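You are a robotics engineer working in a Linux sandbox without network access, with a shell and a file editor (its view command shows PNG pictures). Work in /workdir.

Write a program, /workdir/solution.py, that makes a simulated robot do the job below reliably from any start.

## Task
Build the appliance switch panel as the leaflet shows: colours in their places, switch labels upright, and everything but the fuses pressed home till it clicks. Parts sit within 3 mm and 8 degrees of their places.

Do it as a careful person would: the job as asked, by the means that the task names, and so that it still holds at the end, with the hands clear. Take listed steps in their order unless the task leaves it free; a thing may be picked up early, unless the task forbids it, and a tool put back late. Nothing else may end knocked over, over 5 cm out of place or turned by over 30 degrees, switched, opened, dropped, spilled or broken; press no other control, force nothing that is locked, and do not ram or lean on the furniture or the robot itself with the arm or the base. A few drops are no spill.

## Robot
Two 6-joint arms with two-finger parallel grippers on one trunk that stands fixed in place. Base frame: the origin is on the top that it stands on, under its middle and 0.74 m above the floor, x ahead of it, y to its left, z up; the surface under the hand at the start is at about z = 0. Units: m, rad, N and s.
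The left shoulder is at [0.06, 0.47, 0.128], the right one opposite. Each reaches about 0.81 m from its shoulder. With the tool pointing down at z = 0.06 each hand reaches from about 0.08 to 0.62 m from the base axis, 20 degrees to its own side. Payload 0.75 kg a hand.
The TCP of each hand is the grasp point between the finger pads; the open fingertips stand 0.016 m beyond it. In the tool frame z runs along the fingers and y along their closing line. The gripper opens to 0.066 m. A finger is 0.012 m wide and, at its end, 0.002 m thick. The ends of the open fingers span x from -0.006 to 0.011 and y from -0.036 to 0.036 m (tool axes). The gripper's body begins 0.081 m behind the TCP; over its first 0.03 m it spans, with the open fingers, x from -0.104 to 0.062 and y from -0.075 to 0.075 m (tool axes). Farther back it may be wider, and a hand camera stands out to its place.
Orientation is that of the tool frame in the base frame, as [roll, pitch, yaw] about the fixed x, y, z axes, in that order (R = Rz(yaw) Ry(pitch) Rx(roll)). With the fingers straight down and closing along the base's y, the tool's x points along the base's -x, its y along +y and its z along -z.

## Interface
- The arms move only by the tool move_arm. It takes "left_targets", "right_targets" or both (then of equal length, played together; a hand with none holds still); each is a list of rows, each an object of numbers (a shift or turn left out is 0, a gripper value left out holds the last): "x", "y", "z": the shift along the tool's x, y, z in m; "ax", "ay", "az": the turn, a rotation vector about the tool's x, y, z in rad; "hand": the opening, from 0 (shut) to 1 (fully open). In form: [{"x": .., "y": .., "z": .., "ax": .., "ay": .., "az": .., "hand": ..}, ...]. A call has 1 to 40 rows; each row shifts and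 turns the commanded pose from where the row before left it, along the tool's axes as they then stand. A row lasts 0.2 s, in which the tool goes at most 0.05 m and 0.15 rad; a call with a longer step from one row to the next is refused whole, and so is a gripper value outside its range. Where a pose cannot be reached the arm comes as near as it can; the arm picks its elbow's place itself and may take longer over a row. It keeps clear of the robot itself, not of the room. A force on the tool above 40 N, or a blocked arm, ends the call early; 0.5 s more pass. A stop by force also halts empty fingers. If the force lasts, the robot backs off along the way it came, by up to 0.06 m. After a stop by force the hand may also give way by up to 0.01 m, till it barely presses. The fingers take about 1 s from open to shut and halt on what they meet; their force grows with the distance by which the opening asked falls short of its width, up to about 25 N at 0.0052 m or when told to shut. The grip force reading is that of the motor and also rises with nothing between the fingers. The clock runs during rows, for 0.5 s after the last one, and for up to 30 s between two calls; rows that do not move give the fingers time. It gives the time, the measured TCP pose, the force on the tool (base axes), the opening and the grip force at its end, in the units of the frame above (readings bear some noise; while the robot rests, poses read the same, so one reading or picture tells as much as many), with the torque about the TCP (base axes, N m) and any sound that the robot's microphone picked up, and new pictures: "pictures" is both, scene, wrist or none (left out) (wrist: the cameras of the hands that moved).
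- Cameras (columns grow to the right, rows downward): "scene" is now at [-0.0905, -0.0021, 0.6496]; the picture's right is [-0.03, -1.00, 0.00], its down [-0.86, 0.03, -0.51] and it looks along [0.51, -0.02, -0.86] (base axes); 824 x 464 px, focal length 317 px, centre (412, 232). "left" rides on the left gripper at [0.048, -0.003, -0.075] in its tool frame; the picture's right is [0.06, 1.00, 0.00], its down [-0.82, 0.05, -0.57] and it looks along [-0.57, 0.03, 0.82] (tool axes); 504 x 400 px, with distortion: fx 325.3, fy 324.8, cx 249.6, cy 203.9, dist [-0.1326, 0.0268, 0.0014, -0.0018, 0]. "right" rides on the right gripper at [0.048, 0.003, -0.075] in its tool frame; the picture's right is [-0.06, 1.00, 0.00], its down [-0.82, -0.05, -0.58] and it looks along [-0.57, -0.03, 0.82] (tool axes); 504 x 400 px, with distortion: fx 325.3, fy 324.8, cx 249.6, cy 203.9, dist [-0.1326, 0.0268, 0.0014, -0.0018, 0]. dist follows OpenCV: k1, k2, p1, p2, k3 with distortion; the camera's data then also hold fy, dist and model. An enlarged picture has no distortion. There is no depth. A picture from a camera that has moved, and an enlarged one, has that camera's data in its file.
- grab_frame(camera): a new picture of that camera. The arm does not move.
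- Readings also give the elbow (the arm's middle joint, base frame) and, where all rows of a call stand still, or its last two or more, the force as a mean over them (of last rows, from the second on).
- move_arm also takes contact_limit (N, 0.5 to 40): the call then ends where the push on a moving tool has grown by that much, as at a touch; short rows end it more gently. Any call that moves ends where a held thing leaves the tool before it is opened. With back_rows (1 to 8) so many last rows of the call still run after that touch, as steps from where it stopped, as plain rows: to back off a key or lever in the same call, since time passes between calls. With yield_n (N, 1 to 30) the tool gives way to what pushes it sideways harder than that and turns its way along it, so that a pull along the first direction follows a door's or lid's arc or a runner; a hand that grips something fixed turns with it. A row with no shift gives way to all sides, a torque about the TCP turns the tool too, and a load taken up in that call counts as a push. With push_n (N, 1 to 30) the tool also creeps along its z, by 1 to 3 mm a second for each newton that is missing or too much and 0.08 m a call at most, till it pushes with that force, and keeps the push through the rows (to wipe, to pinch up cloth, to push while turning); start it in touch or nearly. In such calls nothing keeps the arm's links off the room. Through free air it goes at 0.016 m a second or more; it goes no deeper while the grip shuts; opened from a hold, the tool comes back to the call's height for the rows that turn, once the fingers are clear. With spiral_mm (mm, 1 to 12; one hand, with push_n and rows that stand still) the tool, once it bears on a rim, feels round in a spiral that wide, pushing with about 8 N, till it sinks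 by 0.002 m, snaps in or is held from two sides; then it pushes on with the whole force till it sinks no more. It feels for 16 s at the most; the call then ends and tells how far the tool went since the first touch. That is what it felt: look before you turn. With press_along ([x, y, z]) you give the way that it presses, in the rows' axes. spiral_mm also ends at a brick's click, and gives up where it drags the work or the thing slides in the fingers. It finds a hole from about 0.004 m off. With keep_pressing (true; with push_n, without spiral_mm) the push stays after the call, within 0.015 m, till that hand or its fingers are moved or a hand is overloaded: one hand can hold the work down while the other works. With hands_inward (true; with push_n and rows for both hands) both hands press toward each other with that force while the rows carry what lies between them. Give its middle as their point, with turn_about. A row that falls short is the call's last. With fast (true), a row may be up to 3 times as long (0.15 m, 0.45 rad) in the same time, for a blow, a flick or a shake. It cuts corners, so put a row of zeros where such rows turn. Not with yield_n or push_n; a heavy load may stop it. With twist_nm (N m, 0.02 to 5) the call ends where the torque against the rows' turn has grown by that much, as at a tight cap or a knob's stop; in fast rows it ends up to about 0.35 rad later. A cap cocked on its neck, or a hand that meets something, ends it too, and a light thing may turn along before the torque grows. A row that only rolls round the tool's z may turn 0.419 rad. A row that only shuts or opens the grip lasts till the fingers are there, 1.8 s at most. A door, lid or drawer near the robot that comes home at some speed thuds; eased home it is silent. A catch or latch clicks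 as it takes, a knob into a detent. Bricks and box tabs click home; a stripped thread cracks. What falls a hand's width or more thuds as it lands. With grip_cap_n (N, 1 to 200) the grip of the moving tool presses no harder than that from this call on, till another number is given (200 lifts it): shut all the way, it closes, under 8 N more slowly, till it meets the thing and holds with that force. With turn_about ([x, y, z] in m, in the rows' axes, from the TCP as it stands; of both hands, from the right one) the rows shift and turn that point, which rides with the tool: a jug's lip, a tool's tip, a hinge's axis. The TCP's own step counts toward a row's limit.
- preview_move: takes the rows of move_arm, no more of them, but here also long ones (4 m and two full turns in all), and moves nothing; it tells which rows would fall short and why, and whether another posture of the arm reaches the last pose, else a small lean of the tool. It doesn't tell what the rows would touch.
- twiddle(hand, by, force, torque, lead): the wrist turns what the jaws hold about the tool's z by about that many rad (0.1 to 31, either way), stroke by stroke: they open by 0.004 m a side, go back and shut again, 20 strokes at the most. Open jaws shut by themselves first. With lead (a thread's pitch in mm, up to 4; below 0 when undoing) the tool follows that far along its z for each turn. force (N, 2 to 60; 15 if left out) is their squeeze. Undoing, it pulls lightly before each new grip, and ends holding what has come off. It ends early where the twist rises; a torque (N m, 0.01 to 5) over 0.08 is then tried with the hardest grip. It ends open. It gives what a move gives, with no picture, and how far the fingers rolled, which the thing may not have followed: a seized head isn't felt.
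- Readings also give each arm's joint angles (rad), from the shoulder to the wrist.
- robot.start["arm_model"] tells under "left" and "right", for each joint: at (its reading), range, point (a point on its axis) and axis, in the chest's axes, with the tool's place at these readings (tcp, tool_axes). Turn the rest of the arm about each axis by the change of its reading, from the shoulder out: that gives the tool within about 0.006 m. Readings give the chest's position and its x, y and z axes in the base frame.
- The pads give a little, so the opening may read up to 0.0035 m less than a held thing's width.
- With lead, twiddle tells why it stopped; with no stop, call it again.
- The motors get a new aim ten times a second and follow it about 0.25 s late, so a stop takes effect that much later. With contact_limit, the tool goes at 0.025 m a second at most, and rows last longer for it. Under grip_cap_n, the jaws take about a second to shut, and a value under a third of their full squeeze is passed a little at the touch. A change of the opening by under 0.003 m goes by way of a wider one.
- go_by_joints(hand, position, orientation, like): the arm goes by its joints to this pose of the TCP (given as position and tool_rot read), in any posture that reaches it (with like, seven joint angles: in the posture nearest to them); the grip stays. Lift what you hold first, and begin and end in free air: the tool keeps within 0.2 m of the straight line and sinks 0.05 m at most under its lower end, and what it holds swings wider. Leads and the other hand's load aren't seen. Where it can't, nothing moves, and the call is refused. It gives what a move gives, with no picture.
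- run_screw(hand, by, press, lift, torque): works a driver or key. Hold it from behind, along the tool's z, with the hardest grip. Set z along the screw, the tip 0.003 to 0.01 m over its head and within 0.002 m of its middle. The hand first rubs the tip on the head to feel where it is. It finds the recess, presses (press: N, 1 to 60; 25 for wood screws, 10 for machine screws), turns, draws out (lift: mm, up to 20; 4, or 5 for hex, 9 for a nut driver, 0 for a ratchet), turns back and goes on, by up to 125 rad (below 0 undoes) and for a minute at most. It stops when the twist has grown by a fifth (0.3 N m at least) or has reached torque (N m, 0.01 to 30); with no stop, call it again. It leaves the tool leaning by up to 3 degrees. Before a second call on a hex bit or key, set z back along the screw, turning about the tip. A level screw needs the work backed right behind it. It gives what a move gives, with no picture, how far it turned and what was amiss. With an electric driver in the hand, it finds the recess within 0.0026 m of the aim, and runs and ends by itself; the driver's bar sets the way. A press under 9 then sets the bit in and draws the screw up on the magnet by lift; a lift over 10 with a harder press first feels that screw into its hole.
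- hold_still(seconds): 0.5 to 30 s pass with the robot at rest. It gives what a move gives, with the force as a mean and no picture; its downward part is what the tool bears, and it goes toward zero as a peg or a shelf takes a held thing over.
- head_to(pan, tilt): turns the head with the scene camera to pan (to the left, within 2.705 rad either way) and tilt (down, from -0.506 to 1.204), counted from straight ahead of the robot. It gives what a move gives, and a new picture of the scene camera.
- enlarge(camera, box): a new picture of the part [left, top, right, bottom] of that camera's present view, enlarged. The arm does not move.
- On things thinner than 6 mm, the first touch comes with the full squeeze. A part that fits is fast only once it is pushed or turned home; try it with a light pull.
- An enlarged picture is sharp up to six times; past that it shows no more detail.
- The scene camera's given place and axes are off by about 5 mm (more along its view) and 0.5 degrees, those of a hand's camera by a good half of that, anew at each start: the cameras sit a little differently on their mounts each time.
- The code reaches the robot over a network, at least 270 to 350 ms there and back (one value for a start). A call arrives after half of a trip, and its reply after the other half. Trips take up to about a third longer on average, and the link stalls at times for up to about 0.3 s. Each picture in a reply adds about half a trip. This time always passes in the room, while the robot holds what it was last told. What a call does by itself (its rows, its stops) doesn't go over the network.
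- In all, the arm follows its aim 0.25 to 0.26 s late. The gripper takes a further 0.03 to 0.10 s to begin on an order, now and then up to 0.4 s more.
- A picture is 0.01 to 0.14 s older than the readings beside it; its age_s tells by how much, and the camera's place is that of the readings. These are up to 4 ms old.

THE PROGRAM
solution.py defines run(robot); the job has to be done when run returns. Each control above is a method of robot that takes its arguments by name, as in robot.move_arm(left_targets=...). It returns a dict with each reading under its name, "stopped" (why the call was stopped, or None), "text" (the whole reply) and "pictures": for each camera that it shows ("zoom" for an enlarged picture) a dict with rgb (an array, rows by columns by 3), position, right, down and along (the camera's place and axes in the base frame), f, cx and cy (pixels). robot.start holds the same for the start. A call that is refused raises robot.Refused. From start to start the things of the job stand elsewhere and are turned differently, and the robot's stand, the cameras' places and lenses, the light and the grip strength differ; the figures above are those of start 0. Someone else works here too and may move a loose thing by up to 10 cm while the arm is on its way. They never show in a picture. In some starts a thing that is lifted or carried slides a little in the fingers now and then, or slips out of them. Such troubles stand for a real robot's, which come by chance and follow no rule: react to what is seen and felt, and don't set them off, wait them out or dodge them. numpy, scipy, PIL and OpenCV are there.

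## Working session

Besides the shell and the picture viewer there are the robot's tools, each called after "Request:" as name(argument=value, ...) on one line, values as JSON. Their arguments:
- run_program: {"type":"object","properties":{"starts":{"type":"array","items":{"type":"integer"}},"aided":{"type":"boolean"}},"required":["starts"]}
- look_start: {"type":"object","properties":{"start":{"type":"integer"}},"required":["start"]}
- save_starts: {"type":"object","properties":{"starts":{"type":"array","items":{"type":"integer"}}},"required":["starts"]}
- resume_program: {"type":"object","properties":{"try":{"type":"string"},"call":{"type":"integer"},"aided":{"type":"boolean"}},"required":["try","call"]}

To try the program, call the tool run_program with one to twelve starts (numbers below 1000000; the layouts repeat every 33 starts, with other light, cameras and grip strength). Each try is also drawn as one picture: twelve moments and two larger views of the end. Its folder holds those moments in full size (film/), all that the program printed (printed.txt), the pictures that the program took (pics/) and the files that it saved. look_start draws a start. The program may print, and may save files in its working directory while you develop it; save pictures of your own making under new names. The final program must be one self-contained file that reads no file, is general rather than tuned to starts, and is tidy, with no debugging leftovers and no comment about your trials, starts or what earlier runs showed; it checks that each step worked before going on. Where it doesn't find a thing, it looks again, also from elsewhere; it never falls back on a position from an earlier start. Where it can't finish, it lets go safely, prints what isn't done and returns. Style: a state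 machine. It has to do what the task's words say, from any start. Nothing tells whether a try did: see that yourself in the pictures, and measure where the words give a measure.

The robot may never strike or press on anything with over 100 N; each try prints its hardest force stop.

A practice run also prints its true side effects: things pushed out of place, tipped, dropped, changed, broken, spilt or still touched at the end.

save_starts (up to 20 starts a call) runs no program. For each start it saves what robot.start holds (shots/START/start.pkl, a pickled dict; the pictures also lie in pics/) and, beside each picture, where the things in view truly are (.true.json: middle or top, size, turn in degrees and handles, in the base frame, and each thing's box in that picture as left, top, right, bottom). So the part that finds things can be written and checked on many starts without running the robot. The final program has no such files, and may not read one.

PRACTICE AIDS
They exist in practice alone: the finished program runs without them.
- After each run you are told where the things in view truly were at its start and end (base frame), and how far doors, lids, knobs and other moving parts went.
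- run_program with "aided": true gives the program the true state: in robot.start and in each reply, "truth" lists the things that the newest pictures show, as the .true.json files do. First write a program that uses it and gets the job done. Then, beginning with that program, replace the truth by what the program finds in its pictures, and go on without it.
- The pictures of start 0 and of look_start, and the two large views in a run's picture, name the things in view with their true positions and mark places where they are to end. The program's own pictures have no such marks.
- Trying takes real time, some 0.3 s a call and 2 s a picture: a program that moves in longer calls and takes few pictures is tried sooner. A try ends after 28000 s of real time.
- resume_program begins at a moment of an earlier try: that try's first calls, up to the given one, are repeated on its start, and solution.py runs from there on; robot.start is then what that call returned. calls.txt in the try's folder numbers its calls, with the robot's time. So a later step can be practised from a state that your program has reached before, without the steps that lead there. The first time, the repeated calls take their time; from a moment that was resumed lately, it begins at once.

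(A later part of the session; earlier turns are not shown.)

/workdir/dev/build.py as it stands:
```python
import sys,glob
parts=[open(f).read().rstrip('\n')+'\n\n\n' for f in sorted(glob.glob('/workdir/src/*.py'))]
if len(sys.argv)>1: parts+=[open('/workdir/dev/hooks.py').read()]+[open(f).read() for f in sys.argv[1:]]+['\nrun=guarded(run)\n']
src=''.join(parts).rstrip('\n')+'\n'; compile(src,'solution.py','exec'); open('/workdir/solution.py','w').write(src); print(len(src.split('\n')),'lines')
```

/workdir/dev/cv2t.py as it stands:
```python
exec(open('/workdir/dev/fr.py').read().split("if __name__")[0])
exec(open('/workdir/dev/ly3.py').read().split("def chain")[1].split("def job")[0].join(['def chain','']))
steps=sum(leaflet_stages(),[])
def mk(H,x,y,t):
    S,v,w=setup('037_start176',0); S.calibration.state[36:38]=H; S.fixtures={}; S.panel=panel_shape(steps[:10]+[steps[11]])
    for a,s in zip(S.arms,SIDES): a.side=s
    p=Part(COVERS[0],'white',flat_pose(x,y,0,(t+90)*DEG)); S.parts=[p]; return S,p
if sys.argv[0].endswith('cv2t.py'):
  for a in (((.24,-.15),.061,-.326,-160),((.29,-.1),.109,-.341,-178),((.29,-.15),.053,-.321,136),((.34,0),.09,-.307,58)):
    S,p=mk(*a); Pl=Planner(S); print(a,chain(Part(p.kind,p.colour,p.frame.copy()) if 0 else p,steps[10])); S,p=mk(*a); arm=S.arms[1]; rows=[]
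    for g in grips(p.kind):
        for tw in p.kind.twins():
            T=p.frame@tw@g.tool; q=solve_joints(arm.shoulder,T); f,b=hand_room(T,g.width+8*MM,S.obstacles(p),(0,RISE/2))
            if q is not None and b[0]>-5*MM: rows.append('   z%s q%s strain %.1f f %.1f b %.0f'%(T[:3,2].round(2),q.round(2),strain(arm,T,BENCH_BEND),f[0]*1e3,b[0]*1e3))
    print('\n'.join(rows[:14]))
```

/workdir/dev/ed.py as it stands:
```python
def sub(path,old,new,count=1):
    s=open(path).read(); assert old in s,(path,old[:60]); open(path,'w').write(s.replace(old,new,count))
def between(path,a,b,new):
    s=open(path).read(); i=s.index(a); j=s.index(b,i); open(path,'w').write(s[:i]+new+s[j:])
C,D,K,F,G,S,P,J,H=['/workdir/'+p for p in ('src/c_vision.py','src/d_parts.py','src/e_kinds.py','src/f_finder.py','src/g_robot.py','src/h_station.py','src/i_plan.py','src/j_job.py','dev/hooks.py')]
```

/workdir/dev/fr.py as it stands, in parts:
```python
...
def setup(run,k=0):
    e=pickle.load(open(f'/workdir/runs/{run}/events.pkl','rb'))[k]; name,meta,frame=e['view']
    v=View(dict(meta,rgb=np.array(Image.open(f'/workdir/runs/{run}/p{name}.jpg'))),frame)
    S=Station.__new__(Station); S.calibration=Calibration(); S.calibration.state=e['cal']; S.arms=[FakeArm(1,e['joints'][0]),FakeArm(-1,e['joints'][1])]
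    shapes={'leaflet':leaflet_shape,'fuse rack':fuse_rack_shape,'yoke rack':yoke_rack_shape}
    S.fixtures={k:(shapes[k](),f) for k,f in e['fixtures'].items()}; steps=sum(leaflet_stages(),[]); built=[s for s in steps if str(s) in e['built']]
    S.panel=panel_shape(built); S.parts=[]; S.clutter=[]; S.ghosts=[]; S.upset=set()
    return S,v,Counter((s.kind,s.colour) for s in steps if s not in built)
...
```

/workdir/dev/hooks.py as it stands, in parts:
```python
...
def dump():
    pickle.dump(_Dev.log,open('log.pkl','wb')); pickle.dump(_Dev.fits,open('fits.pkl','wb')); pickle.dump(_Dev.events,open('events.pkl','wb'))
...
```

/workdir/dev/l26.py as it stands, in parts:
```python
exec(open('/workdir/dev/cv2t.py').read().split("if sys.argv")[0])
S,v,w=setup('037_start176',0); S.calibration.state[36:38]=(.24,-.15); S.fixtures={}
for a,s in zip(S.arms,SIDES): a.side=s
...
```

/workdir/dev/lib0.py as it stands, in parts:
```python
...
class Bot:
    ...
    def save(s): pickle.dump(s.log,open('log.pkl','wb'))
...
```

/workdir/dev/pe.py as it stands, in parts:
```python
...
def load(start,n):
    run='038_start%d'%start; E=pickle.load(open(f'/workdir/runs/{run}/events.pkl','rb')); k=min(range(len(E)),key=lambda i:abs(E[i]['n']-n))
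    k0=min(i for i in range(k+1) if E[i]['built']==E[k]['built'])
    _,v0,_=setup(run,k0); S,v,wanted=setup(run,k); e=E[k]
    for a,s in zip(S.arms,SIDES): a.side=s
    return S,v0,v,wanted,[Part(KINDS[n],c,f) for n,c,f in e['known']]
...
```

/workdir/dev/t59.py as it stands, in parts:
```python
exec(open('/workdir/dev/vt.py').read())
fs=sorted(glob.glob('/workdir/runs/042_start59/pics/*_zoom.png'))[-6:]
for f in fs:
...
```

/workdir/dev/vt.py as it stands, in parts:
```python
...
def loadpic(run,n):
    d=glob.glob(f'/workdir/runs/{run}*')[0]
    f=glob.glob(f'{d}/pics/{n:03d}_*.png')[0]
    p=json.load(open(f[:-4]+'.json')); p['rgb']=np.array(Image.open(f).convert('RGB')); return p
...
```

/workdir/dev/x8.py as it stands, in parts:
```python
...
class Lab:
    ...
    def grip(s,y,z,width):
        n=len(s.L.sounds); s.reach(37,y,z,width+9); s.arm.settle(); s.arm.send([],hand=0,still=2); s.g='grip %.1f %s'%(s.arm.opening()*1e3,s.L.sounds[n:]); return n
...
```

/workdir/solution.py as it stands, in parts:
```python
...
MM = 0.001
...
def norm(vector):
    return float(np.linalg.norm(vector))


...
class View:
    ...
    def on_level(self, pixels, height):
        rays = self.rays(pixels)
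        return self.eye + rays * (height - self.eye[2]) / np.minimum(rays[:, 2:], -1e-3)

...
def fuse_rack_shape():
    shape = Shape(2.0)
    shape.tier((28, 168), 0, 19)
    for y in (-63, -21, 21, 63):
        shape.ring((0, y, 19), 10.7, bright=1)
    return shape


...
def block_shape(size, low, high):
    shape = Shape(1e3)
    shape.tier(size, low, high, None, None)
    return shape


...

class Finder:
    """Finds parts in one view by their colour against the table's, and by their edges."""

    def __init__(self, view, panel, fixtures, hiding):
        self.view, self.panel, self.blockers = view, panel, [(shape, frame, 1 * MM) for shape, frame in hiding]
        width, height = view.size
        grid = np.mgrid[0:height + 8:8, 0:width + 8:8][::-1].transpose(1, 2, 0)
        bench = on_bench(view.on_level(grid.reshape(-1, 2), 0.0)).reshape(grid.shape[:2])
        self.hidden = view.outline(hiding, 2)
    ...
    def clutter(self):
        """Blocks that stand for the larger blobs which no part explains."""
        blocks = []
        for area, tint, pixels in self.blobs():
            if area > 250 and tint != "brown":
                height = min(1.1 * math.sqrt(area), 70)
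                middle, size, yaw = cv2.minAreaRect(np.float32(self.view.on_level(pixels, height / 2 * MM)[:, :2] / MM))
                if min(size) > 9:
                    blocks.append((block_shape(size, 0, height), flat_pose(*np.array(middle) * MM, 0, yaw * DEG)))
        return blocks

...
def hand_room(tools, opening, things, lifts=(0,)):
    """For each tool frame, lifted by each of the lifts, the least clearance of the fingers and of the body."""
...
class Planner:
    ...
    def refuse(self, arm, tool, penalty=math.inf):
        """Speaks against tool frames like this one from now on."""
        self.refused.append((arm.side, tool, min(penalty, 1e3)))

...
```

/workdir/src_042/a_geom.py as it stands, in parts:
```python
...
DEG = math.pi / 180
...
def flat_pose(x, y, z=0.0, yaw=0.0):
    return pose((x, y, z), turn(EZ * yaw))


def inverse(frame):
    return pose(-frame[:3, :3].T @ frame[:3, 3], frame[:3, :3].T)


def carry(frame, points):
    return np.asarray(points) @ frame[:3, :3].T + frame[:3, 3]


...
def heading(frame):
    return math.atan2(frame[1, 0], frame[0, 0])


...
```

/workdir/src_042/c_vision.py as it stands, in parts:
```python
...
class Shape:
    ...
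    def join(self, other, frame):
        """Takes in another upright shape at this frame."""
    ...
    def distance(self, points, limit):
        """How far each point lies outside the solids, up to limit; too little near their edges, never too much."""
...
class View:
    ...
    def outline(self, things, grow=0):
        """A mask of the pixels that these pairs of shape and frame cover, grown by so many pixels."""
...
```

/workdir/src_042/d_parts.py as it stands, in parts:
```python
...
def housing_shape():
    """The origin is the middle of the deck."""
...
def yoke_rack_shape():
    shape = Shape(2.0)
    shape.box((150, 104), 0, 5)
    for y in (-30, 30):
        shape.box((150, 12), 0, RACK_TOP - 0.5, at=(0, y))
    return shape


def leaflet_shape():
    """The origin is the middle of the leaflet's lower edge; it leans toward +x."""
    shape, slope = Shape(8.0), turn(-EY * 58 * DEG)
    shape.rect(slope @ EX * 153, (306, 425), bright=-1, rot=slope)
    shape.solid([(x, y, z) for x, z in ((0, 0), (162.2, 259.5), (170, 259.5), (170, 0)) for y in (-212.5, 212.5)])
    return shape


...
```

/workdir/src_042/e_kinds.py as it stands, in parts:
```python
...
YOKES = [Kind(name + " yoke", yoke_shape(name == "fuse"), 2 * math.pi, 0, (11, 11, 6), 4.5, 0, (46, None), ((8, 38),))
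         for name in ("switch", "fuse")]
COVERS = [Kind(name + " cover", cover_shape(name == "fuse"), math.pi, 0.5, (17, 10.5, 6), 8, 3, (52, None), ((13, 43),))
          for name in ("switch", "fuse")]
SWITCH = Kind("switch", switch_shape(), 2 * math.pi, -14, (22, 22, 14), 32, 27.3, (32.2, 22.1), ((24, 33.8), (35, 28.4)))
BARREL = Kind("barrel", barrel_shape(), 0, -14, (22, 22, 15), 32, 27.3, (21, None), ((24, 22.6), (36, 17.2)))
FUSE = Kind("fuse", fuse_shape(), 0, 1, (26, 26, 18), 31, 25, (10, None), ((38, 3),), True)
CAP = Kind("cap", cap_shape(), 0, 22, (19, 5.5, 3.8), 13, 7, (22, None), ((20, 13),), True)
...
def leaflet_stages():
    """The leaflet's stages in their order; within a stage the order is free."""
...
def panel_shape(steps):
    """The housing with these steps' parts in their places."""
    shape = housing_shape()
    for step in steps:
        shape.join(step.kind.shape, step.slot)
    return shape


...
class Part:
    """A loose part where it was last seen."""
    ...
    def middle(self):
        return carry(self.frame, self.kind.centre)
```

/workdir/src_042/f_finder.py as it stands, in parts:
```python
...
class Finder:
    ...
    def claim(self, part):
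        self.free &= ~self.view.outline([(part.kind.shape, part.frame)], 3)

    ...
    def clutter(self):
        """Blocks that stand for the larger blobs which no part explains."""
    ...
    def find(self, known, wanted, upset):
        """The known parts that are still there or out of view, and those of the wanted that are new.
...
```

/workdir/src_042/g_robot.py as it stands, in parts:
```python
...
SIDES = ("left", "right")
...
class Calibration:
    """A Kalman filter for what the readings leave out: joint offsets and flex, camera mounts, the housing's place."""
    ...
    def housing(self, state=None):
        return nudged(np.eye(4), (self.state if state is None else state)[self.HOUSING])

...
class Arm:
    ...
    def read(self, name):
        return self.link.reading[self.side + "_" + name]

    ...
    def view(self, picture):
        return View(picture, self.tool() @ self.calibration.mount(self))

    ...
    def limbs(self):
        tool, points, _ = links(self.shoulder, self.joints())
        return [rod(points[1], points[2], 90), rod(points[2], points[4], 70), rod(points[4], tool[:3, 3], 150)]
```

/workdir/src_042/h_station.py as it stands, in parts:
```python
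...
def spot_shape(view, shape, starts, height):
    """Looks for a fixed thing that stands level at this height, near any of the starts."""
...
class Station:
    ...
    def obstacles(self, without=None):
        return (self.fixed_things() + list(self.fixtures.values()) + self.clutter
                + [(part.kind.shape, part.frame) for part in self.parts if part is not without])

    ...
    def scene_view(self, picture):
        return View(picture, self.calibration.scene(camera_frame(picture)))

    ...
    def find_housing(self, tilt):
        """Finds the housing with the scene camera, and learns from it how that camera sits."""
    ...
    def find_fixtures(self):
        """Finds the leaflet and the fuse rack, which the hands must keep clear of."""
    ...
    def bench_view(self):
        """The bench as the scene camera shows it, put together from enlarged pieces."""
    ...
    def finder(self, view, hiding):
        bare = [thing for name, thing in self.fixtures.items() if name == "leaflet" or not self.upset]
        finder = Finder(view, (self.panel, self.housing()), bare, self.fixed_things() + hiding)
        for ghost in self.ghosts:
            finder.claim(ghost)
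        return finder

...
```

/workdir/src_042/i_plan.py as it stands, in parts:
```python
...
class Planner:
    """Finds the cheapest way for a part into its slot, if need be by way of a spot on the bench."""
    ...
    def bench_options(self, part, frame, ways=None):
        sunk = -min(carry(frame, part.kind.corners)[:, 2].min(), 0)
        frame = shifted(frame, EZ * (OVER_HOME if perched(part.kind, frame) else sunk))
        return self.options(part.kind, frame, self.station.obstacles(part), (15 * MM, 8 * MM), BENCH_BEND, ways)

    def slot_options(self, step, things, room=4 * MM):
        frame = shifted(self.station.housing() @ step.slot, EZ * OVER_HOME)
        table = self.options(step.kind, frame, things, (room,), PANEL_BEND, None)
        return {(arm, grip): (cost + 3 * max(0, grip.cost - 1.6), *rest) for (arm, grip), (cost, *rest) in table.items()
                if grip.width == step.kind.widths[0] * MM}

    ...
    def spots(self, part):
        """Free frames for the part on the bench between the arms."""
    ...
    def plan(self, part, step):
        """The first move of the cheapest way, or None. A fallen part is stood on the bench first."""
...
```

View /workdir/dev/m.png

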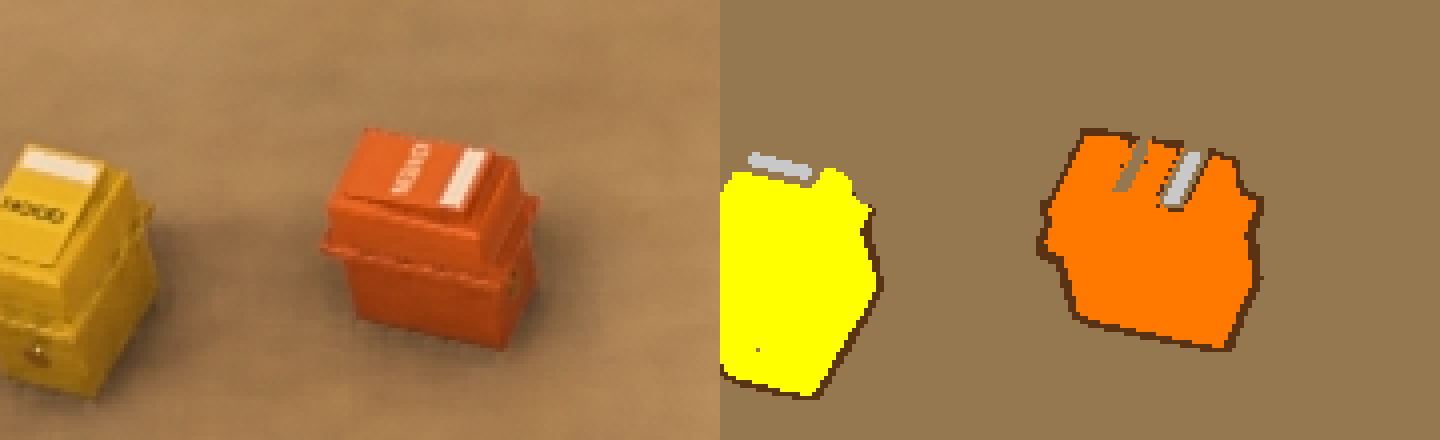

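```bash
cd /workdir; sed -n 135,246p src/h_station.py; cat dev/fr.py | head -30; ls runs/042_start59/pics | grep -E "scene|zoom" | grep png | head -20 | tr '\n' ' '; grep -n "def leaflet_shape" -A12 src/d_parts.py
```

```text
    def find_housing(self, tilt):
        """Finds the housing with the scene camera, and learns from it how that camera sits."""
        cal = self.calibration
        self.overview = self.link.call("head_to", pan=0.0, tilt=tilt)["pictures"]["scene"]
        view = self.scene_view(self.overview)
        starts = [flat_pose(x, y, DECK * MM, yaw * DEG) for x in (0.2, 0.28, 0.36, 0.44)
                  for y in np.arange(-0.24, 0.25, 0.08) for yaw in (-5, 0, 5)]
        rough = spot_shape(view, self.panel, starts, DECK * MM)
        if rough.share < 0.5:
            return False
        cal.state[36:38] = rough.frame[:2, 3]
        middle = view.project(rough.frame[:3, 3])[0]
        picture = self.zoom(np.r_[middle - view.size / 7, middle + view.size / 7])
        view, given = self.scene_view(picture), camera_frame(picture)
        frame, slopes, trust = cal.expect(
            lambda state: view.frame @ inverse(cal.scene(given, state)) @ cal.housing(state), LENS_NOISE)
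        fit = search([view], self.panel, rough.frame, trust, 16)
        if fit.share > 0.6:
            cal.learn(frame, slopes, fit, LENS_NOISE)
        return fit.share > 0.6

    def find_fixtures(self):
        """Finds the leaflet and the fuse rack, which the hands must keep clear of."""
        view, (x, y, _) = self.scene_view(self.overview), self.housing()[:3, 3]
        for name, shape, xs, ys, yaws in (
                ("leaflet", leaflet_shape(), (0.15, 0.25, 0.35, 0.45), np.arange(-0.3, 0.31, 0.1), (-6, -3, 0, 3, 6)),
                ("fuse rack", fuse_rack_shape(), (0.02, 0.1, 0.18), (-0.3, -0.23), (0,))):
            fit = spot_shape(view, shape, [flat_pose(x + a, y + b, 0, c * DEG) for a, b, c in product(xs, ys, yaws)], 0.0)
            if fit.share > 0.5:
                self.fixtures[name] = (shape, flat_pose(*fit.frame[:2, 3], 0, heading(fit.frame)))

    def see_fingers(self, arm, view):
        """Learns from the fingertips in a view how the camera sits on the hand."""
        cal = self.calibration
        frame, slopes, trust = cal.expect(lambda state: view.frame @ inverse(cal.mount(arm, state)), LENS_NOISE)
        reach, shape = pixel_reach(view, frame, trust), finger_shape(arm.opening())
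        fit = search([view], shape, frame, trust, max(reach, 6), depths=np.arange(-14, 15, 2) * MM if reach > 12 else (0,))
        if fit.share > 0.6:
            cal.learn(frame, slopes, fit, LENS_NOISE)
        return fit.share > 0.6

    def see_panel(self, arm, view, hiding=()):
        """Finds the panel in a hand's view and learns from it; returns its frame as the arm now reckons, or None."""
        cal, joints = self.calibration, arm.joints()
        frame, slopes, trust = cal.expect(lambda state: view.frame @ inverse(
            cal.tool(arm, joints, state) @ cal.mount(arm, state)) @ cal.housing(state), ARM_NOISE)
        reach = pixel_reach(view, frame, trust)
        blockers, wide = [(*thing, 1 * MM) for thing in (arm.jaws(), *hiding)], reach > 16
        fit = search([view], self.panel, frame, trust / 4, max(reach, 8), blockers, keep=3 if wide else 1,
                     rolls=np.arange(-4, 5, 2) * DEG if wide else (0,), depths=(-12 * MM, 0, 12 * MM) if wide else (0,))
        if fit.share < 0.55:
            return None
        seen = inverse(view.frame) @ fit.frame
        cal.learn(frame, slopes, fit, ARM_NOISE)
        view.frame = arm.tool() @ cal.mount(arm)
        return view.frame @ seen

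    def calibrate(self, arm):
        """Shows the hand's camera its fingers and the housing; tells whether it saw enough of both."""
        sign = -math.copysign(1, arm.shoulder[1])
        bare = pose(arm.shoulder + (0.27, 0, 0.02), tool_rot(0, -10 * DEG))
        fingers = sum(self.see_fingers(arm, self.travel(arm, bare, hand=opening, still=4, picture=True))
                      for opening in (0.055, 0.036, 0.016))
        panels = 0
        for yaw, tilt, distance in ((60, 10, 0.24), (90, 25, 0.19), (135, 10, 0.2), (90, -5, 0.2), (20, 5, 0.2),
                                    (-20, -5, 0.2), (60, 30, 0.2), (90, 10, 0.17)):
            goal = raised(arm, viewpoint(arm, self.housing()[:3, 3], sign * yaw * DEG, tilt * DEG, distance), 0.11)
            if hand_room(goal, OPEN, self.obstacles())[1][0] > 25 * MM:
                panels += self.see_panel(arm, self.travel(arm, goal, hand=OPEN, still=1, picture=True)) is not None
        return fingers >= 2 and panels >= 3

    # surveying

    def bench_view(self):
        """The bench as the scene camera shows it, put together from enlarged pieces."""
        plain = self.scene_view(self.overview)
        width, height = plain.size
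        rows = plain.project([(BENCH[1, 0], 0, 0.04), (BENCH[0, 0] + 0.02, 0, 0)])[:, 1]
        tall = min(max(np.ptp(rows) / 2, height / 3 + 1), height / 2)
        wide, zoom = tall * width / height, height / tall
        top = np.clip(rows.mean() - tall, 0, height - 2 * tall)
        whole = dict(self.overview, f=self.overview["f"] * zoom, cx=self.overview["cx"] * zoom,
                     cy=(self.overview["cy"] - top) * zoom, rgb=np.zeros((2 * height, round(width * zoom), 3), np.uint8))
        for upper, left in product((top, top + tall), np.linspace(0, width - wide, 3)):
            piece = self.zoom((left, upper, left + wide, upper + tall))
            scale = whole["f"] / piece["f"]
            place = [(scale, 0, whole["cx"] - 0.5 - scale * (piece["cx"] - 0.5)),
                     (0, scale, whole["cy"] - 0.5 - scale * (piece["cy"] - 0.5))]
            size = whole["rgb"].shape[1::-1]
            covered = cv2.warpAffine(np.ones((height, width), np.uint8), np.array(place), size, flags=cv2.INTER_NEAREST)
            pasted = cv2.warpAffine(np.ascontiguousarray(piece["rgb"]), np.array(place), size, borderMode=cv2.BORDER_REPLICATE)
            whole["rgb"][covered > 0] = pasted[covered > 0]
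        return self.scene_view(whole)

    def finder(self, view, hiding):
        bare = [thing for name, thing in self.fixtures.items() if name == "leaflet" or not self.upset]
        finder = Finder(view, (self.panel, self.housing()), bare, self.fixed_things() + hiding)
        for ghost in self.ghosts:
            finder.claim(ghost)
        return finder

    def lose(self, part):
        """Drops a part that has left its place, and may now lie anywhere and in any way."""
        self.parts = [other for other in self.parts if other is not part]
        self.upset.add(part.kind)

    def forget(self, part):
        """Drops a part that isn't where it seemed to be, and passes over that spot for a while."""
        self.lose(part)
        self.ghosts.append(part)

exec(open('/workdir/dev/vt.py').read())
import time,multiprocessing as mp
cv2.setNumThreads(1)
class FakeArm:
    def __init__(s,sy,q): s.shoulder=np.array([.06,.47*sy,.128]); s.q=q
    def joints(s): return s.q
    foot=Arm.foot; limbs=Arm.limbs
def setup(run,k=0):
    e=pickle.load(open(f'/workdir/runs/{run}/events.pkl','rb'))[k]; name,meta,frame=e['view']
    v=View(dict(meta,rgb=np.array(Image.open(f'/workdir/runs/{run}/p{name}.jpg'))),frame)
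    S=Station.__new__(Station); S.calibration=Calibration(); S.calibration.state=e['cal']; S.arms=[FakeArm(1,e['joints'][0]),FakeArm(-1,e['joints'][1])]
    shapes={'leaflet':leaflet_shape,'fuse rack':fuse_rack_shape,'yoke rack':yoke_rack_shape}
    S.fixtures={k:(shapes[k](),f) for k,f in e['fixtures'].items()}; steps=sum(leaflet_stages(),[]); built=[s for s in steps if str(s) in e['built']]
    S.panel=panel_shape(built); S.parts=[]; S.clutter=[]; S.ghosts=[]; S.upset=set()
    return S,v,Counter((s.kind,s.colour) for s in steps if s not in built)
def one(run):
    S,v,wanted=setup(run); t=time.process_time(); F=S.finder(v,S.arms[0].limbs()+S.arms[1].limbs()); parts=F.find([],wanted,set()); have=Counter((p.kind,p.colour) for p in parts)
    H=S.housing()[:2,3]
    return '%s H%s %.0fs miss %s extra %s weak %s left %s'%(run,(H*1e3).round().astype(int),time.process_time()-t,[c+' '+k.name for (k,c) in (wanted-have).elements()],[str(c)+' '+k.name for (k,c) in (have-wanted).elements()],
      ['%s %s %.2f %s'%(p.colour,p.kind.name,p.score,(p.middle()[:2]*1e3).round().astype(int)) for p in parts if p.score<.7],
      ['%d%s%s'%(a,n[0],(v.on_level(px.mean(0),.02)[0][:2]*1e3).round().astype(int)) for a,n,px in F.blobs() if a<12000][:5] if wanted-have else '')
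if __name__=='__main__' and sys.argv[0].endswith('fr.py'):
    runs=[p.split('/')[3] for a in sys.argv[1:] for p in sorted(glob.glob(f'/workdir/runs/{a}*/events.pkl'))]
    for r in mp.Pool().imap(one,runs): print(r)
000_scene.png 007_scene.png 008_zoom.png 046_zoom.png 047_zoom.png 048_zoom.png 049_zoom.png 050_zoom.png 051_zoom.png 095_zoom.png 096_zoom.png 097_zoom.png 098_zoom.png 099_zoom.png 100_zoom.png 141_zoom.png 142_zoom.png 143_zoom.png 144_zoom.png 145_zoom.png 110:def leaflet_shape():
111-    """The origin is the middle of the leaflet's lower edge; it leans toward +x."""
112-    shape, slope = Shape(8.0), turn(-EY * 58 * DEG)
113-    shape.rect(slope @ EX * 153, (306, 425), bright=-1, rot=slope)
114-    shape.solid([(x, y, z) for x, z in ((0, 0), (162.2, 259.5), (170, 259.5), (170, 0)) for y in (-212.5, 212.5)])
115-    return shape
116-
117-
118-def block_shape(size, low, high):
119-    shape = Shape(1e3)
120-    shape.tier(size, low, high, None, None)
121-    return shape
122-
```

```bash
cd /workdir; cat > dev/r59.py <<'E'
exec(open('/workdir/dev/fr.py').read().split("if __name__")[0])
import time
def pic(n): return loadpic('042_start59',n)
class L:
    def __init__(s): s.q=[8,220+4,225,226,227,228,229]
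    def call(s,c,**k):
        if c=='head_to': return {'pictures':{'scene':pic(7)}}
        return {'pictures':{'zoom':pic(s.q.pop(0))}}
S,_,_=setup('037_start176',0); S.calibration=Calibration(); S.fixtures={}; S.panel=housing_shape(); S.link=L()
zs=[int(f.split('/')[-1][:3]) for f in sorted(glob.glob('/workdir/runs/042_start59/pics/*_zoom.png'))]; S.link.q=[8]+zs[-6:]
for a,s in zip(S.arms,SIDES): a.side=s
print(S.find_housing(1.05),S.housing()[:3,3]); S.find_fixtures(); print({k:(f[:3,3].round(3),round(heading(f)/DEG)) for k,(s,f) in S.fixtures.items()})
steps=sum(leaflet_stages(),[]); built=steps[:2]+steps[3:5]; S.panel=panel_shape(built); want=Counter((s.kind,s.colour) for s in steps if s not in built)
F=S.finder(S.bench_view(),S.arms[0].limbs()+S.arms[1].limbs()); S.parts=F.find([],want,set()); S.fixtures['yoke rack']=(yoke_rack_shape(),flat_pose(.225,.085))
F.free&=~F.view.outline(S.fixtures.values(),3); S.clutter=F.clutter(); print('clutter',[(f[:2,3].round(2),np.ptp(np.vstack(s.corners),axis=0).round(2)) for s,f in S.clutter])
Pl=Planner(S)
for st in (steps[2],steps[5]):
    for p in S.parts:
        if p.kind is SWITCH and p.colour==st.colour:
            here=Pl.bench_options(p,p.frame); there=Pl.slot_options(st,S.obstacles(p)); sp=list(Pl.spots(p)); m=Pl.plan(p,st)
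            print(st,p.middle().round(3),Counter(a.side for a,g in here),Counter(a.side for a,g in there),'spots',list(dict.fromkeys(tuple(f[:2,3].round(2).tolist()) for f in sp)),m and (m.cost,m.step,m.goal[:2,3]))
            for f in sp[::12]: print('   ',f[:2,3].round(2),Counter(a.side for a,g in Pl.bench_options(p,f)))
pickle.dump(([(p.kind.name,p.colour,p.frame) for p in S.parts],),open('/workdir/dev/p59.pkl','wb'))
E
timeout 60 python3 dev/r59.py
```

```text
True [ 0.243 -0.149  0.052]
{'leaflet': (array([ 0.504, -0.186,  0.   ]), -1), 'fuse rack': (array([ 0.343, -0.385,  0.   ]), 0)}
clutter [(array([0.61, 0.54]), array([0.03, 0.21, 0.06])), (array([ 0.63, -0.65]), array([0.05, 0.12, 0.06]))]
orange switch for place 1 [0.505 0.161 0.019] Counter({'left': 56}) Counter({'right': 30, 'left': 15}) spots [(0.1, 0.02), (0.38, 0.05), (0.1, 0.09), (0.18, 0.0), (0.25, 0.0), (0.12, -0.06)] (np.float64(3.419673934993116), None, array([0.1  , 0.015]))
    [0.1  0.02] Counter({'left': 33, 'right': 33})
    [0.38 0.05] Counter({'left': 54, 'right': 30})
    [0.1  0.09] Counter({'left': 46, 'right': 33})
    [0.18 0.  ] Counter({'left': 53, 'right': 49})
    [0.25 0.  ] Counter({'left': 59, 'right': 54})
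    [ 0.12 -0.06] Counter({'right': 54, 'left': 47})
yellow switch for place 4 [0.496 0.235 0.02 ] Counter({'left': 59}) Counter({'right': 36, 'left': 9}) spots [(0.1, 0.02), (0.38, 0.05), (0.1, 0.09), (0.18, 0.0), (0.25, 0.0), (0.12, -0.06)] (np.float64(3.601194005132971), None, array([0.1  , 0.015]))
    [0.1  0.02] Counter({'left': 33, 'right': 33})
    [0.38 0.05] Counter({'left': 54, 'right': 30})
    [0.1  0.09] Counter({'left': 46, 'right': 33})
    [0.18 0.  ] Counter({'left': 53, 'right': 49})
    [0.25 0.  ] Counter({'left': 59, 'right': 54})
    [ 0.12 -0.06] Counter({'right': 54, 'left': 47})
```

```bash
cd /workdir; grep -n "def scene" -A6 src/*.py; grep -n "def housing" -A4 src/g_robot.py src/c_vision.py; cat > dev/r59b.py <<'E'
exec(open('/workdir/dev/r59.py').read().split("steps=sum")[0])
st0=S.calibration.state.copy(); rng=np.random.default_rng(0); nz=np.flatnonzero(np.abs(st0)>1e-9); print(nz,st0[nz].round(4))
view0=S.scene_view(S.overview)
for k in range(14):
    S.calibration.state=st0.copy(); S.calibration.state[36:38]=np.array((.24,-.15))+rng.normal(0,.002,2)
    for i in nz:
        if i not in (36,37): S.calibration.state[i]+=rng.normal(0,.002)
    view,(x,y,_)=S.scene_view(S.overview),S.housing()[:3,3]
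    f=spot_shape(view,leaflet_shape(),[flat_pose(x+a,y+b,0,c*DEG) for a,b,c in product((0.15,0.25,0.35,0.45),np.arange(-0.3,0.31,0.1),(-6,-3,0,3,6))],0.0)
    print(f.frame[:3,3].round(3),round(heading(f.frame)/DEG),'share %.2f'%f.share,'count',f.count,flush=True)
E
timeout 45 python3 dev/r59b.py; grep -h -i "leaflet\|fixtures" runs/041_start26/log.txt runs/037_start*/log.txt | cut -c1-200 | head -14
```

```text
src/g_robot.py:94:    def scene(self, given, state=None):
src/g_robot.py-95-        return given @ nudged(np.eye(4), (self.state if state is None else state)[self.SCENE])
src/g_robot.py-96-
src/g_robot.py-97-    def expect(self, predict, floor):
src/g_robot.py-98-        """The frame that predict makes of the state, its slopes by the state, and its information matrix."""
src/g_robot.py-99-        frame = predict(self.state)
src/g_robot.py-100-        slopes = np.column_stack([gap(frame, predict(self.state + step)) for step in np.eye(48) * 1e-5]) / 1e-5
--
src/h_station.py:130:    def scene_view(self, picture):
src/h_station.py-131-        return View(picture, self.calibration.scene(camera_frame(picture)))
src/h_station.py-132-
src/h_station.py-133-    def zoom(self, box):
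src/h_station.py-134-        return self.link.call("enlarge", camera="scene", box=[float(edge) for edge in box])["pictures"]["zoom"]
src/h_station.py-135-
src/h_station.py-136-    def find_housing(self, tilt):
src/g_robot.py:91:    def housing(self, state=None):
src/g_robot.py-92-        return nudged(np.eye(4), (self.state if state is None else state)[self.HOUSING])
src/g_robot.py-93-
src/g_robot.py-94-    def scene(self, given, state=None):
src/g_robot.py-95-        return given @ nudged(np.eye(4), (self.state if state is None else state)[self.SCENE])
True [ 0.243 -0.149  0.052]
{'leaflet': (array([ 0.504, -0.186,  0.   ]), -1), 'fuse rack': (array([ 0.343, -0.385,  0.   ]), 0)}
[36 37 38 39 40 41 42 43 44 45 46 47] [ 0.243 -0.149  0.052  0.    -0.    -0.001 -0.    -0.002 -0.003  0.     0.004 -0.002]
[ 0.499 -0.187 -0.003] -1 share 0.87 count 182
[ 0.504 -0.186 -0.002] -1 share 0.87 count 182
[ 0.505 -0.185 -0.002] -1 share 0.87 count 182
[ 0.5   -0.192 -0.003] -1 share 0.85 count 182
[ 0.505 -0.181 -0.003] -1 share 0.87 count 182
[ 0.497 -0.189 -0.006] -1 share 0.82 count 182
[ 0.499 -0.185 -0.004] -1 share 0.84 count 182
[ 0.498 -0.186 -0.004] -1 share 0.86 count 182
[ 0.504 -0.184 -0.004] -1 share 0.87 count 182
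[ 0.506 -0.189 -0.003] -1 share 0.86 count 182
[ 0.501 -0.181 -0.003] -1 share 0.88 count 182
[ 0.501 -0.182 -0.003] -1 share 0.86 count 182
[ 0.503 -0.185 -0.002] -1 share 0.87 count 182
[ 0.505 -0.184 -0.004] -1 share 0.83 count 182
[29] calibrate > survey [ 241.1 -149.    51.7    0.     0.    -0.2   -0.8    1.    -1.3   -0.2   -0.4    0.6]{'leaflet': array([ 501., -187.]), 'fuse rack': array([ 341., -385.])} (8s)
[29] calibrate > survey [342.2   1.6  51.6  -0.    0.    0.2  -2.   -3.7  -3.7   0.3  -0.2   0.1]{'leaflet': array([635., -17.]), 'fuse rack': array([ 442., -233.])} (9s)
[29] calibrate > survey [341.  -99.1  52.3  -0.    0.   -0.1   0.2  -0.9   5.2  -0.3   0.1   0.1]{'leaflet': array([600., -82.]), 'fuse rack': array([ 441., -334.])} (9s)
[29] calibrate > survey [243.  -51.2  52.    0.   -0.   -0.    4.2  -4.1   1.7  -0.2   0.1   0.1]{'leaflet': array([507.,  23.]), 'fuse rack': array([ 343., -286.])} (9s)
[29] calibrate > survey [ 340.  -102.3   52.3   -0.    -0.    -0.4   -5.     4.5   -9.8   -0.2    0.3    0.6]{'leaflet': array([628., -83.]), 'fuse rack': array([ 439., -338.])} (9s)
[29] calibrate > survey [ 293.2 -101.8   52.1    0.     0.     0.3    2.6   -1.3    1.7    0.2   -0.    -0.2]{'leaflet': array([564., -54.]), 'fuse rack': array([ 395., -337.])} (9s)
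[29] calibrate > survey [ 341.1 -103.4   51.7    0.     0.    -0.5    1.4    2.4    1.6   -0.2    0.1    0.4]{'leaflet': array([606., -88.]), 'fuse rack': array([ 439., -339.])} (9s)
[29] calibrate > survey [ 291.  -147.6   52.1   -0.     0.     0.3   -2.2   -4.7   10.5    0.    -0.3   -0.3]{'leaflet': array([ 570., -116.]), 'fuse rack': array([ 392., -382.])} (9s)
[29] calibrate > survey [243.  -99.1  51.8   0.    0.    0.9   2.2  -2.7   4.8  -0.2  -0.5  -0.7]{'leaflet': array([540., -67.]), 'fuse rack': array([ 346., -333.])} (9s)
[29] calibrate > survey [238.9   0.4  52.2   0.   -0.    0.9   5.2   5.4  -4.5  -0.5  -0.4  -0.7]{'leaflet': array([504.,   7.]), 'fuse rack': array([ 342., -233.])} (9s)
[29] calibrate > survey [ 340.2 -101.3   52.4   -0.    -0.     0.3    0.     5.6   -1.8   -0.1   -0.2   -0.1]{'leaflet': array([ 624., -105.]), 'fuse rack': array([ 442., -336.])} (9s)
[29] calibrate > survey [347.    0.7  52.3  -0.   -0.    0.1   2.5  -0.2  -6.8  -0.1  -0.1  -0.1]{'leaflet': array([597., -82.]), 'fuse rack': array([ 448., -234.])} (9s)
[29] calibrate > survey [ 342.6 -101.9   52.2    0.     0.    -0.1    3.6    0.8    6.     0.1   -0.1    0.4]{'leaflet': array([639., -82.]), 'fuse rack': array([ 442., -337.])} (9s)
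```

```bash
cd /workdir; python3 - <<'E'
import glob,json
import numpy as np
out=[]
for f in sorted(glob.glob('/workdir/runs/042_start59/pics/*_left.json')+glob.glob('/workdir/runs/042_start59/pics/*_right.json')):
    n=int(f.split('/')[-1][:3])
    if 230<n<300:
        p=json.load(open(f)); e=np.array(p['position']); a=np.array(p['along']); g=e-a*e[2]/a[2]; out.append('%d%s(%.2f,%.2f)'%(n,f.split('_')[-1][0],g[0],g[1]))
print(' '.join(out))
E
```

```text
232r(0.43,-0.18) 233r(0.42,-0.02) 234r(0.43,-0.18) 235r(0.05,-0.68) 238r(0.10,-0.20) 239r(0.11,-0.04) 240r(0.10,0.14) 242l(0.09,0.12) 243l(0.10,0.28) 246r(0.27,-0.67) 247r(0.30,-0.47) 248r(0.28,-0.23) 249r(0.28,-0.06) 251l(0.29,-0.06) 252l(0.28,0.13) 254l(0.30,0.33) 255l(0.29,0.57) 257r(0.42,-0.66) 258r(0.44,-0.46) 259r(0.44,-0.26) 260r(0.43,-0.05) 263l(0.43,-0.05) 264l(0.44,0.16) 265l(0.44,0.33) 266l(0.45,0.53) 268r(0.58,-0.67) 269r(0.60,-0.46) 270r(0.59,-0.25) 271r(0.60,-0.09) 274l(0.59,-0.11) 275l(0.60,0.15) 276l(0.60,0.32) 277l(0.61,0.53) 279r(0.79,-0.61) 280r(0.81,-0.45) 282r(0.83,-0.29) 283r(0.85,-0.13) 285l(0.81,-0.06) 286l(0.79,0.11) 287l(0.79,0.28) 288l(0.75,0.53) 291r(0.42,-0.02) 292r(0.43,-0.18) 293r(0.05,-0.69) 295r(0.11,-0.20) 296r(0.11,-0.04) 297r(0.10,0.14)
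```

```bash
cd /workdir; cat > dev/r59c.py <<'E'
exec(open('/workdir/dev/r59.py').read().split("steps=sum")[0])
st0=S.calibration.state.copy(); rng=np.random.default_rng(1); S.fixtures['yoke rack']=(yoke_rack_shape(),flat_pose(.225,.085))
names={k.name:k for k in (*YOKES,*COVERS,SWITCH,BARREL,FUSE,CAP)}; parts=[Part(names[n],c,f) for n,c,f in pickle.load(open('/workdir/dev/p59.pkl','rb'))[0]]
for k in range(8):
    S.calibration.state=st0.copy(); S.calibration.state[36:38]=(.24,-.15); S.calibration.state[42:48]+=rng.normal(0,.003,6)
    S.link.q=zs[-6:] if k%2 else zs[-12:-6]
    F=S.finder(S.bench_view(),S.arms[0].limbs()+S.arms[1].limbs())
    for p in parts: F.claim(p)
    F.free&=~F.view.outline(S.fixtures.values(),3); C=F.clutter()
    print([(f[:2,3].round(2).tolist(),np.ptp(np.vstack(s.corners),axis=0)[:2].round(2).tolist(),'IN' if s.distance(carry(inverse(f),np.array([[.501,.159,.02]])),.05)[0]<.02 else '') for s,f in C],flush=True)
pal=np.array([(150,120,80),(200,200,200),(0,0,255),(0,200,0),(255,255,0),(255,120,0),(255,0,0),(90,50,20)],np.uint8)
im=np.vstack([F.view.rgb,pal[F.tint]*F.free[...,None]]); Image.fromarray(cv2.resize(im,None,fx=.5,fy=.5)).save('/workdir/dev/m.png')
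E
timeout 45 python3 dev/r59c.py
```

```text
True [ 0.243 -0.149  0.052]
{'leaflet': (array([ 0.504, -0.186,  0.   ]), -1), 'fuse rack': (array([ 0.343, -0.385,  0.   ]), 0)}
[([0.6, 0.29], [0.22, 0.52], 'IN'), ([0.62, -0.65], [0.05, 0.12], ''), ([0.7, -0.55], [0.08, 0.25], ''), ([0.4, 0.11], [0.06, 0.03], '')]
[([0.61, 0.54], [0.03, 0.21], ''), ([0.62, -0.65], [0.05, 0.12], ''), ([0.74, -0.53], [0.01, 0.07], '')]
[([0.63, -0.65], [0.05, 0.12], ''), ([0.61, 0.54], [0.02, 0.21], ''), ([0.41, 0.12], [0.06, 0.03], '')]
[([0.61, 0.54], [0.03, 0.21], ''), ([0.63, -0.65], [0.05, 0.11], ''), ([0.74, -0.55], [0.01, 0.11], '')]
[([0.63, -0.65], [0.05, 0.12], ''), ([-0.01, 0.17], [0.07, 0.38], ''), ([0.62, 0.55], [0.21, 0.02], ''), ([0.41, 0.12], [0.06, 0.03], ''), ([0.34, -0.11], [0.01, 0.1], '')]
[([0.61, 0.54], [0.03, 0.2], ''), ([0.64, -0.67], [0.03, 0.1], ''), ([0.12, -0.33], [0.09, 0.05], ''), ([0.04, -0.02], [0.1, 0.03], ''), ([0.34, -0.22], [0.09, 0.02], ''), ([0.12, -0.21], [0.04, 0.01], ''), ([0.26, 0.31], [0.04, 0.01], ''), ([0.31, 0.22], [0.04, 0.01], '')]
[([0.63, -0.64], [0.12, 0.06], ''), ([0.62, 0.55], [0.02, 0.2], ''), ([0.41, 0.12], [0.03, 0.06], ''), ([0.34, -0.11], [0.01, 0.1], ''), ([0.05, 0.03], [0.03, 0.09], '')]
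[([0.61, 0.54], [0.02, 0.21], ''), ([0.64, -0.65], [0.05, 0.12], '')]
```

View /workdir/dev/m.png

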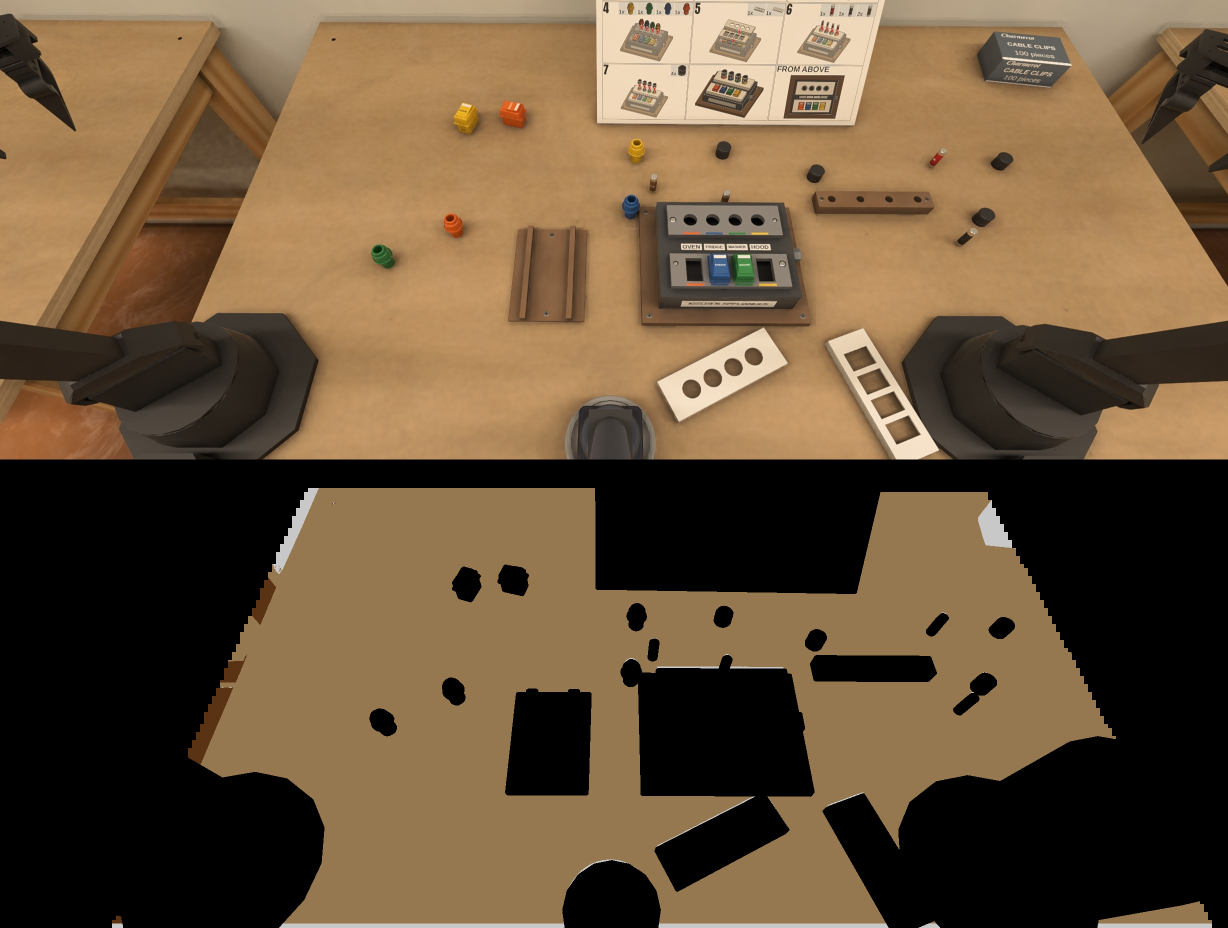

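```bash
cd /workdir; python3 - <<'E'
exec(open('/workdir/dev/ed.py').read())
sub(F,'''                middle, size, yaw = cv2.minAreaRect(np.float32(self.view.on_level(pixels, height / 2 * MM)[:, :2] / MM))
                if min(size) > 9:
                    blocks.append((block_shape(size, 0, height), flat_pose(*np.array(middle) * MM, 0, yaw * DEG)))
''','''                for middle, size, yaw in rectangles(self.view.on_level(pixels, height / 2 * MM)[:, :2] / MM, area):
                    if min(size) > 9:
                        blocks.append((block_shape(size, 0, height), flat_pose(*np.array(middle) * MM, 0, yaw * DEG)))
''')
sub(F,'''class Finder:''','''def rectangles(points, area):
    """Rectangles round the points of a blob of this area, in mm; a large one that would be mostly empty is split."""
    _, size, _ = whole = cv2.minAreaRect(np.float32(points))
    if max(size) < 120 or size[0] * size[1] < 2 * area:
        return [whole]
    along = points[:, np.ptp(points, axis=0).argmax()]
    near = along < (along.min() + along.max()) / 2
    return [piece for half in (near, ~near) for piece in rectangles(points[half], area * half.mean())]


class Finder:''')
E
sed -i 's/for k in range(8):/for k in range(2):/' dev/r59c.py; (timeout 40 python3 dev/r59c.py | tail -2) &
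cat > dev/cv5t.py <<'E'
exec(open('/workdir/dev/cv2t.py').read().split("if sys.argv")[0])
names={k.name:k for k in (*YOKES,*COVERS,SWITCH,BARREL,FUSE,CAP)}
S,p=mk((.24,-.15),.061,-.326,-160); S.parts+=[Part(names[n],c,f) for n,c,f in pickle.load(open('/workdir/dev/p59.pkl','rb'))[0] if names[n] in (FUSE,CAP,COVERS[1])]
S.fixtures={'fuse rack':(fuse_rack_shape(),flat_pose(.341,-.385)),'yoke rack':(yoke_rack_shape(),flat_pose(.225,.085))}; Pl=Planner(S)
for k in range(8):
    m=Pl.plan(p,steps[10])
    if not m: print(None); break
    T=m.frame@m.grip.tool; r=norm((p.frame[:3,3]-m.arm.shoulder)[:2]); f,b=hand_room(m.goal@m.grip.tool,m.opening,S.obstacles(p))
    print('drag',m.dragged,'cost %.1f r %.3f'%(m.cost,r),'tcp',T[:3,3].round(3),'z',T[:3,2].round(2),'x',T[:3,0].round(2),'goal',m.goal[:3,3].round(3),m.step,'room %.0f %.0f'%(f[0]*1e3,b[0]*1e3))
    if m.dragged: p.frame=m.goal
    elif r<.17: Pl.refuse(m.arm,T)
    elif m.step: break
    else: p.frame=m.goal
E
timeout 40 python3 dev/cv5t.py; wait; python3 dev/build.py; awk 'length>128' solution.py
```

```text
drag False cost 11.7 r 0.144 tcp [ 0.072 -0.322  0.016] z [-0.6  -0.22 -0.77] x [-0.72 -0.26  0.64] goal [0.385 0.045 0.   ] None room 6 20
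drag True cost 16.2 r 0.144 tcp [ 0.12  -0.305  0.021] z [-0.32 -0.12 -0.94] x [ 0.88  0.32 -0.34] goal [ 0.131 -0.326  0.   ] None room 3 13
drag False cost 0.5 r 0.161 tcp [ 0.135 -0.324  0.019] z [-0.08 -0.03 -1.  ] x [-0.94 -0.34  0.09] goal [ 0.203 -0.151  0.056] white switch cover room 7 30
drag False cost 1.0 r 0.161 tcp [ 0.132 -0.326  0.021] z [-0.32 -0.12 -0.94] x [ 0.88  0.32 -0.34] goal [ 0.203 -0.151  0.056] white switch cover room 7 30
drag False cost 2.1 r 0.161 tcp [ 0.128 -0.327  0.019] z [ 0.  0. -1.] x [0.94 0.34 0.  ] goal [ 0.203 -0.151  0.056] white switch cover room 7 30
drag False cost 2.5 r 0.161 tcp [ 0.139 -0.323  0.018] z [-0.4  -0.14 -0.91] x [-0.85 -0.31  0.42] goal [ 0.203 -0.151  0.056] white switch cover room 6 30
drag True cost 6.1 r 0.161 tcp [ 0.187 -0.306  0.02 ] z [-0.08 -0.03 -1.  ] x [ 0.94  0.34 -0.09] goal [ 0.201 -0.326  0.   ] None room 4 30
drag False cost 0.2 r 0.202 tcp [ 0.204 -0.325  0.019] z [ 0.  0. -1.] x [-0.94 -0.34  0.  ] goal [ 0.203 -0.151  0.056] white switch cover room 7 30
[([0.7, 0.16], [0.01, 0.26], ''), ([0.7, 0.35], [0.01, 0.13], ''), ([0.54, 0.53], [0.03, 0.11], ''), ([0.7, 0.45], [0.01, 0.06], ''), ([0.65, 0.52], [0.06, 0.11], ''), ([0.62, -0.65], [0.05, 0.12], ''), ([0.72, -0.62], [0.01, 0.12], ''), ([0.72, -0.53], [0.01, 0.06], ''), ([0.68, -0.47], [0.02, 0.11], ''), ([0.4, 0.11], [0.06, 0.03], '')]
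[([0.61, 0.54], [0.03, 0.21], ''), ([0.62, -0.65], [0.05, 0.12], ''), ([0.74, -0.53], [0.01, 0.07], '')]
2564 lines
```

```bash
cd /workdir; rm -rf src_043; cp -r src src_043; cp solution.py dev/clean_043.py; grep -n "say(\|_Dev\|open(\|pickle" solution.py
```

```text
(no output)
```

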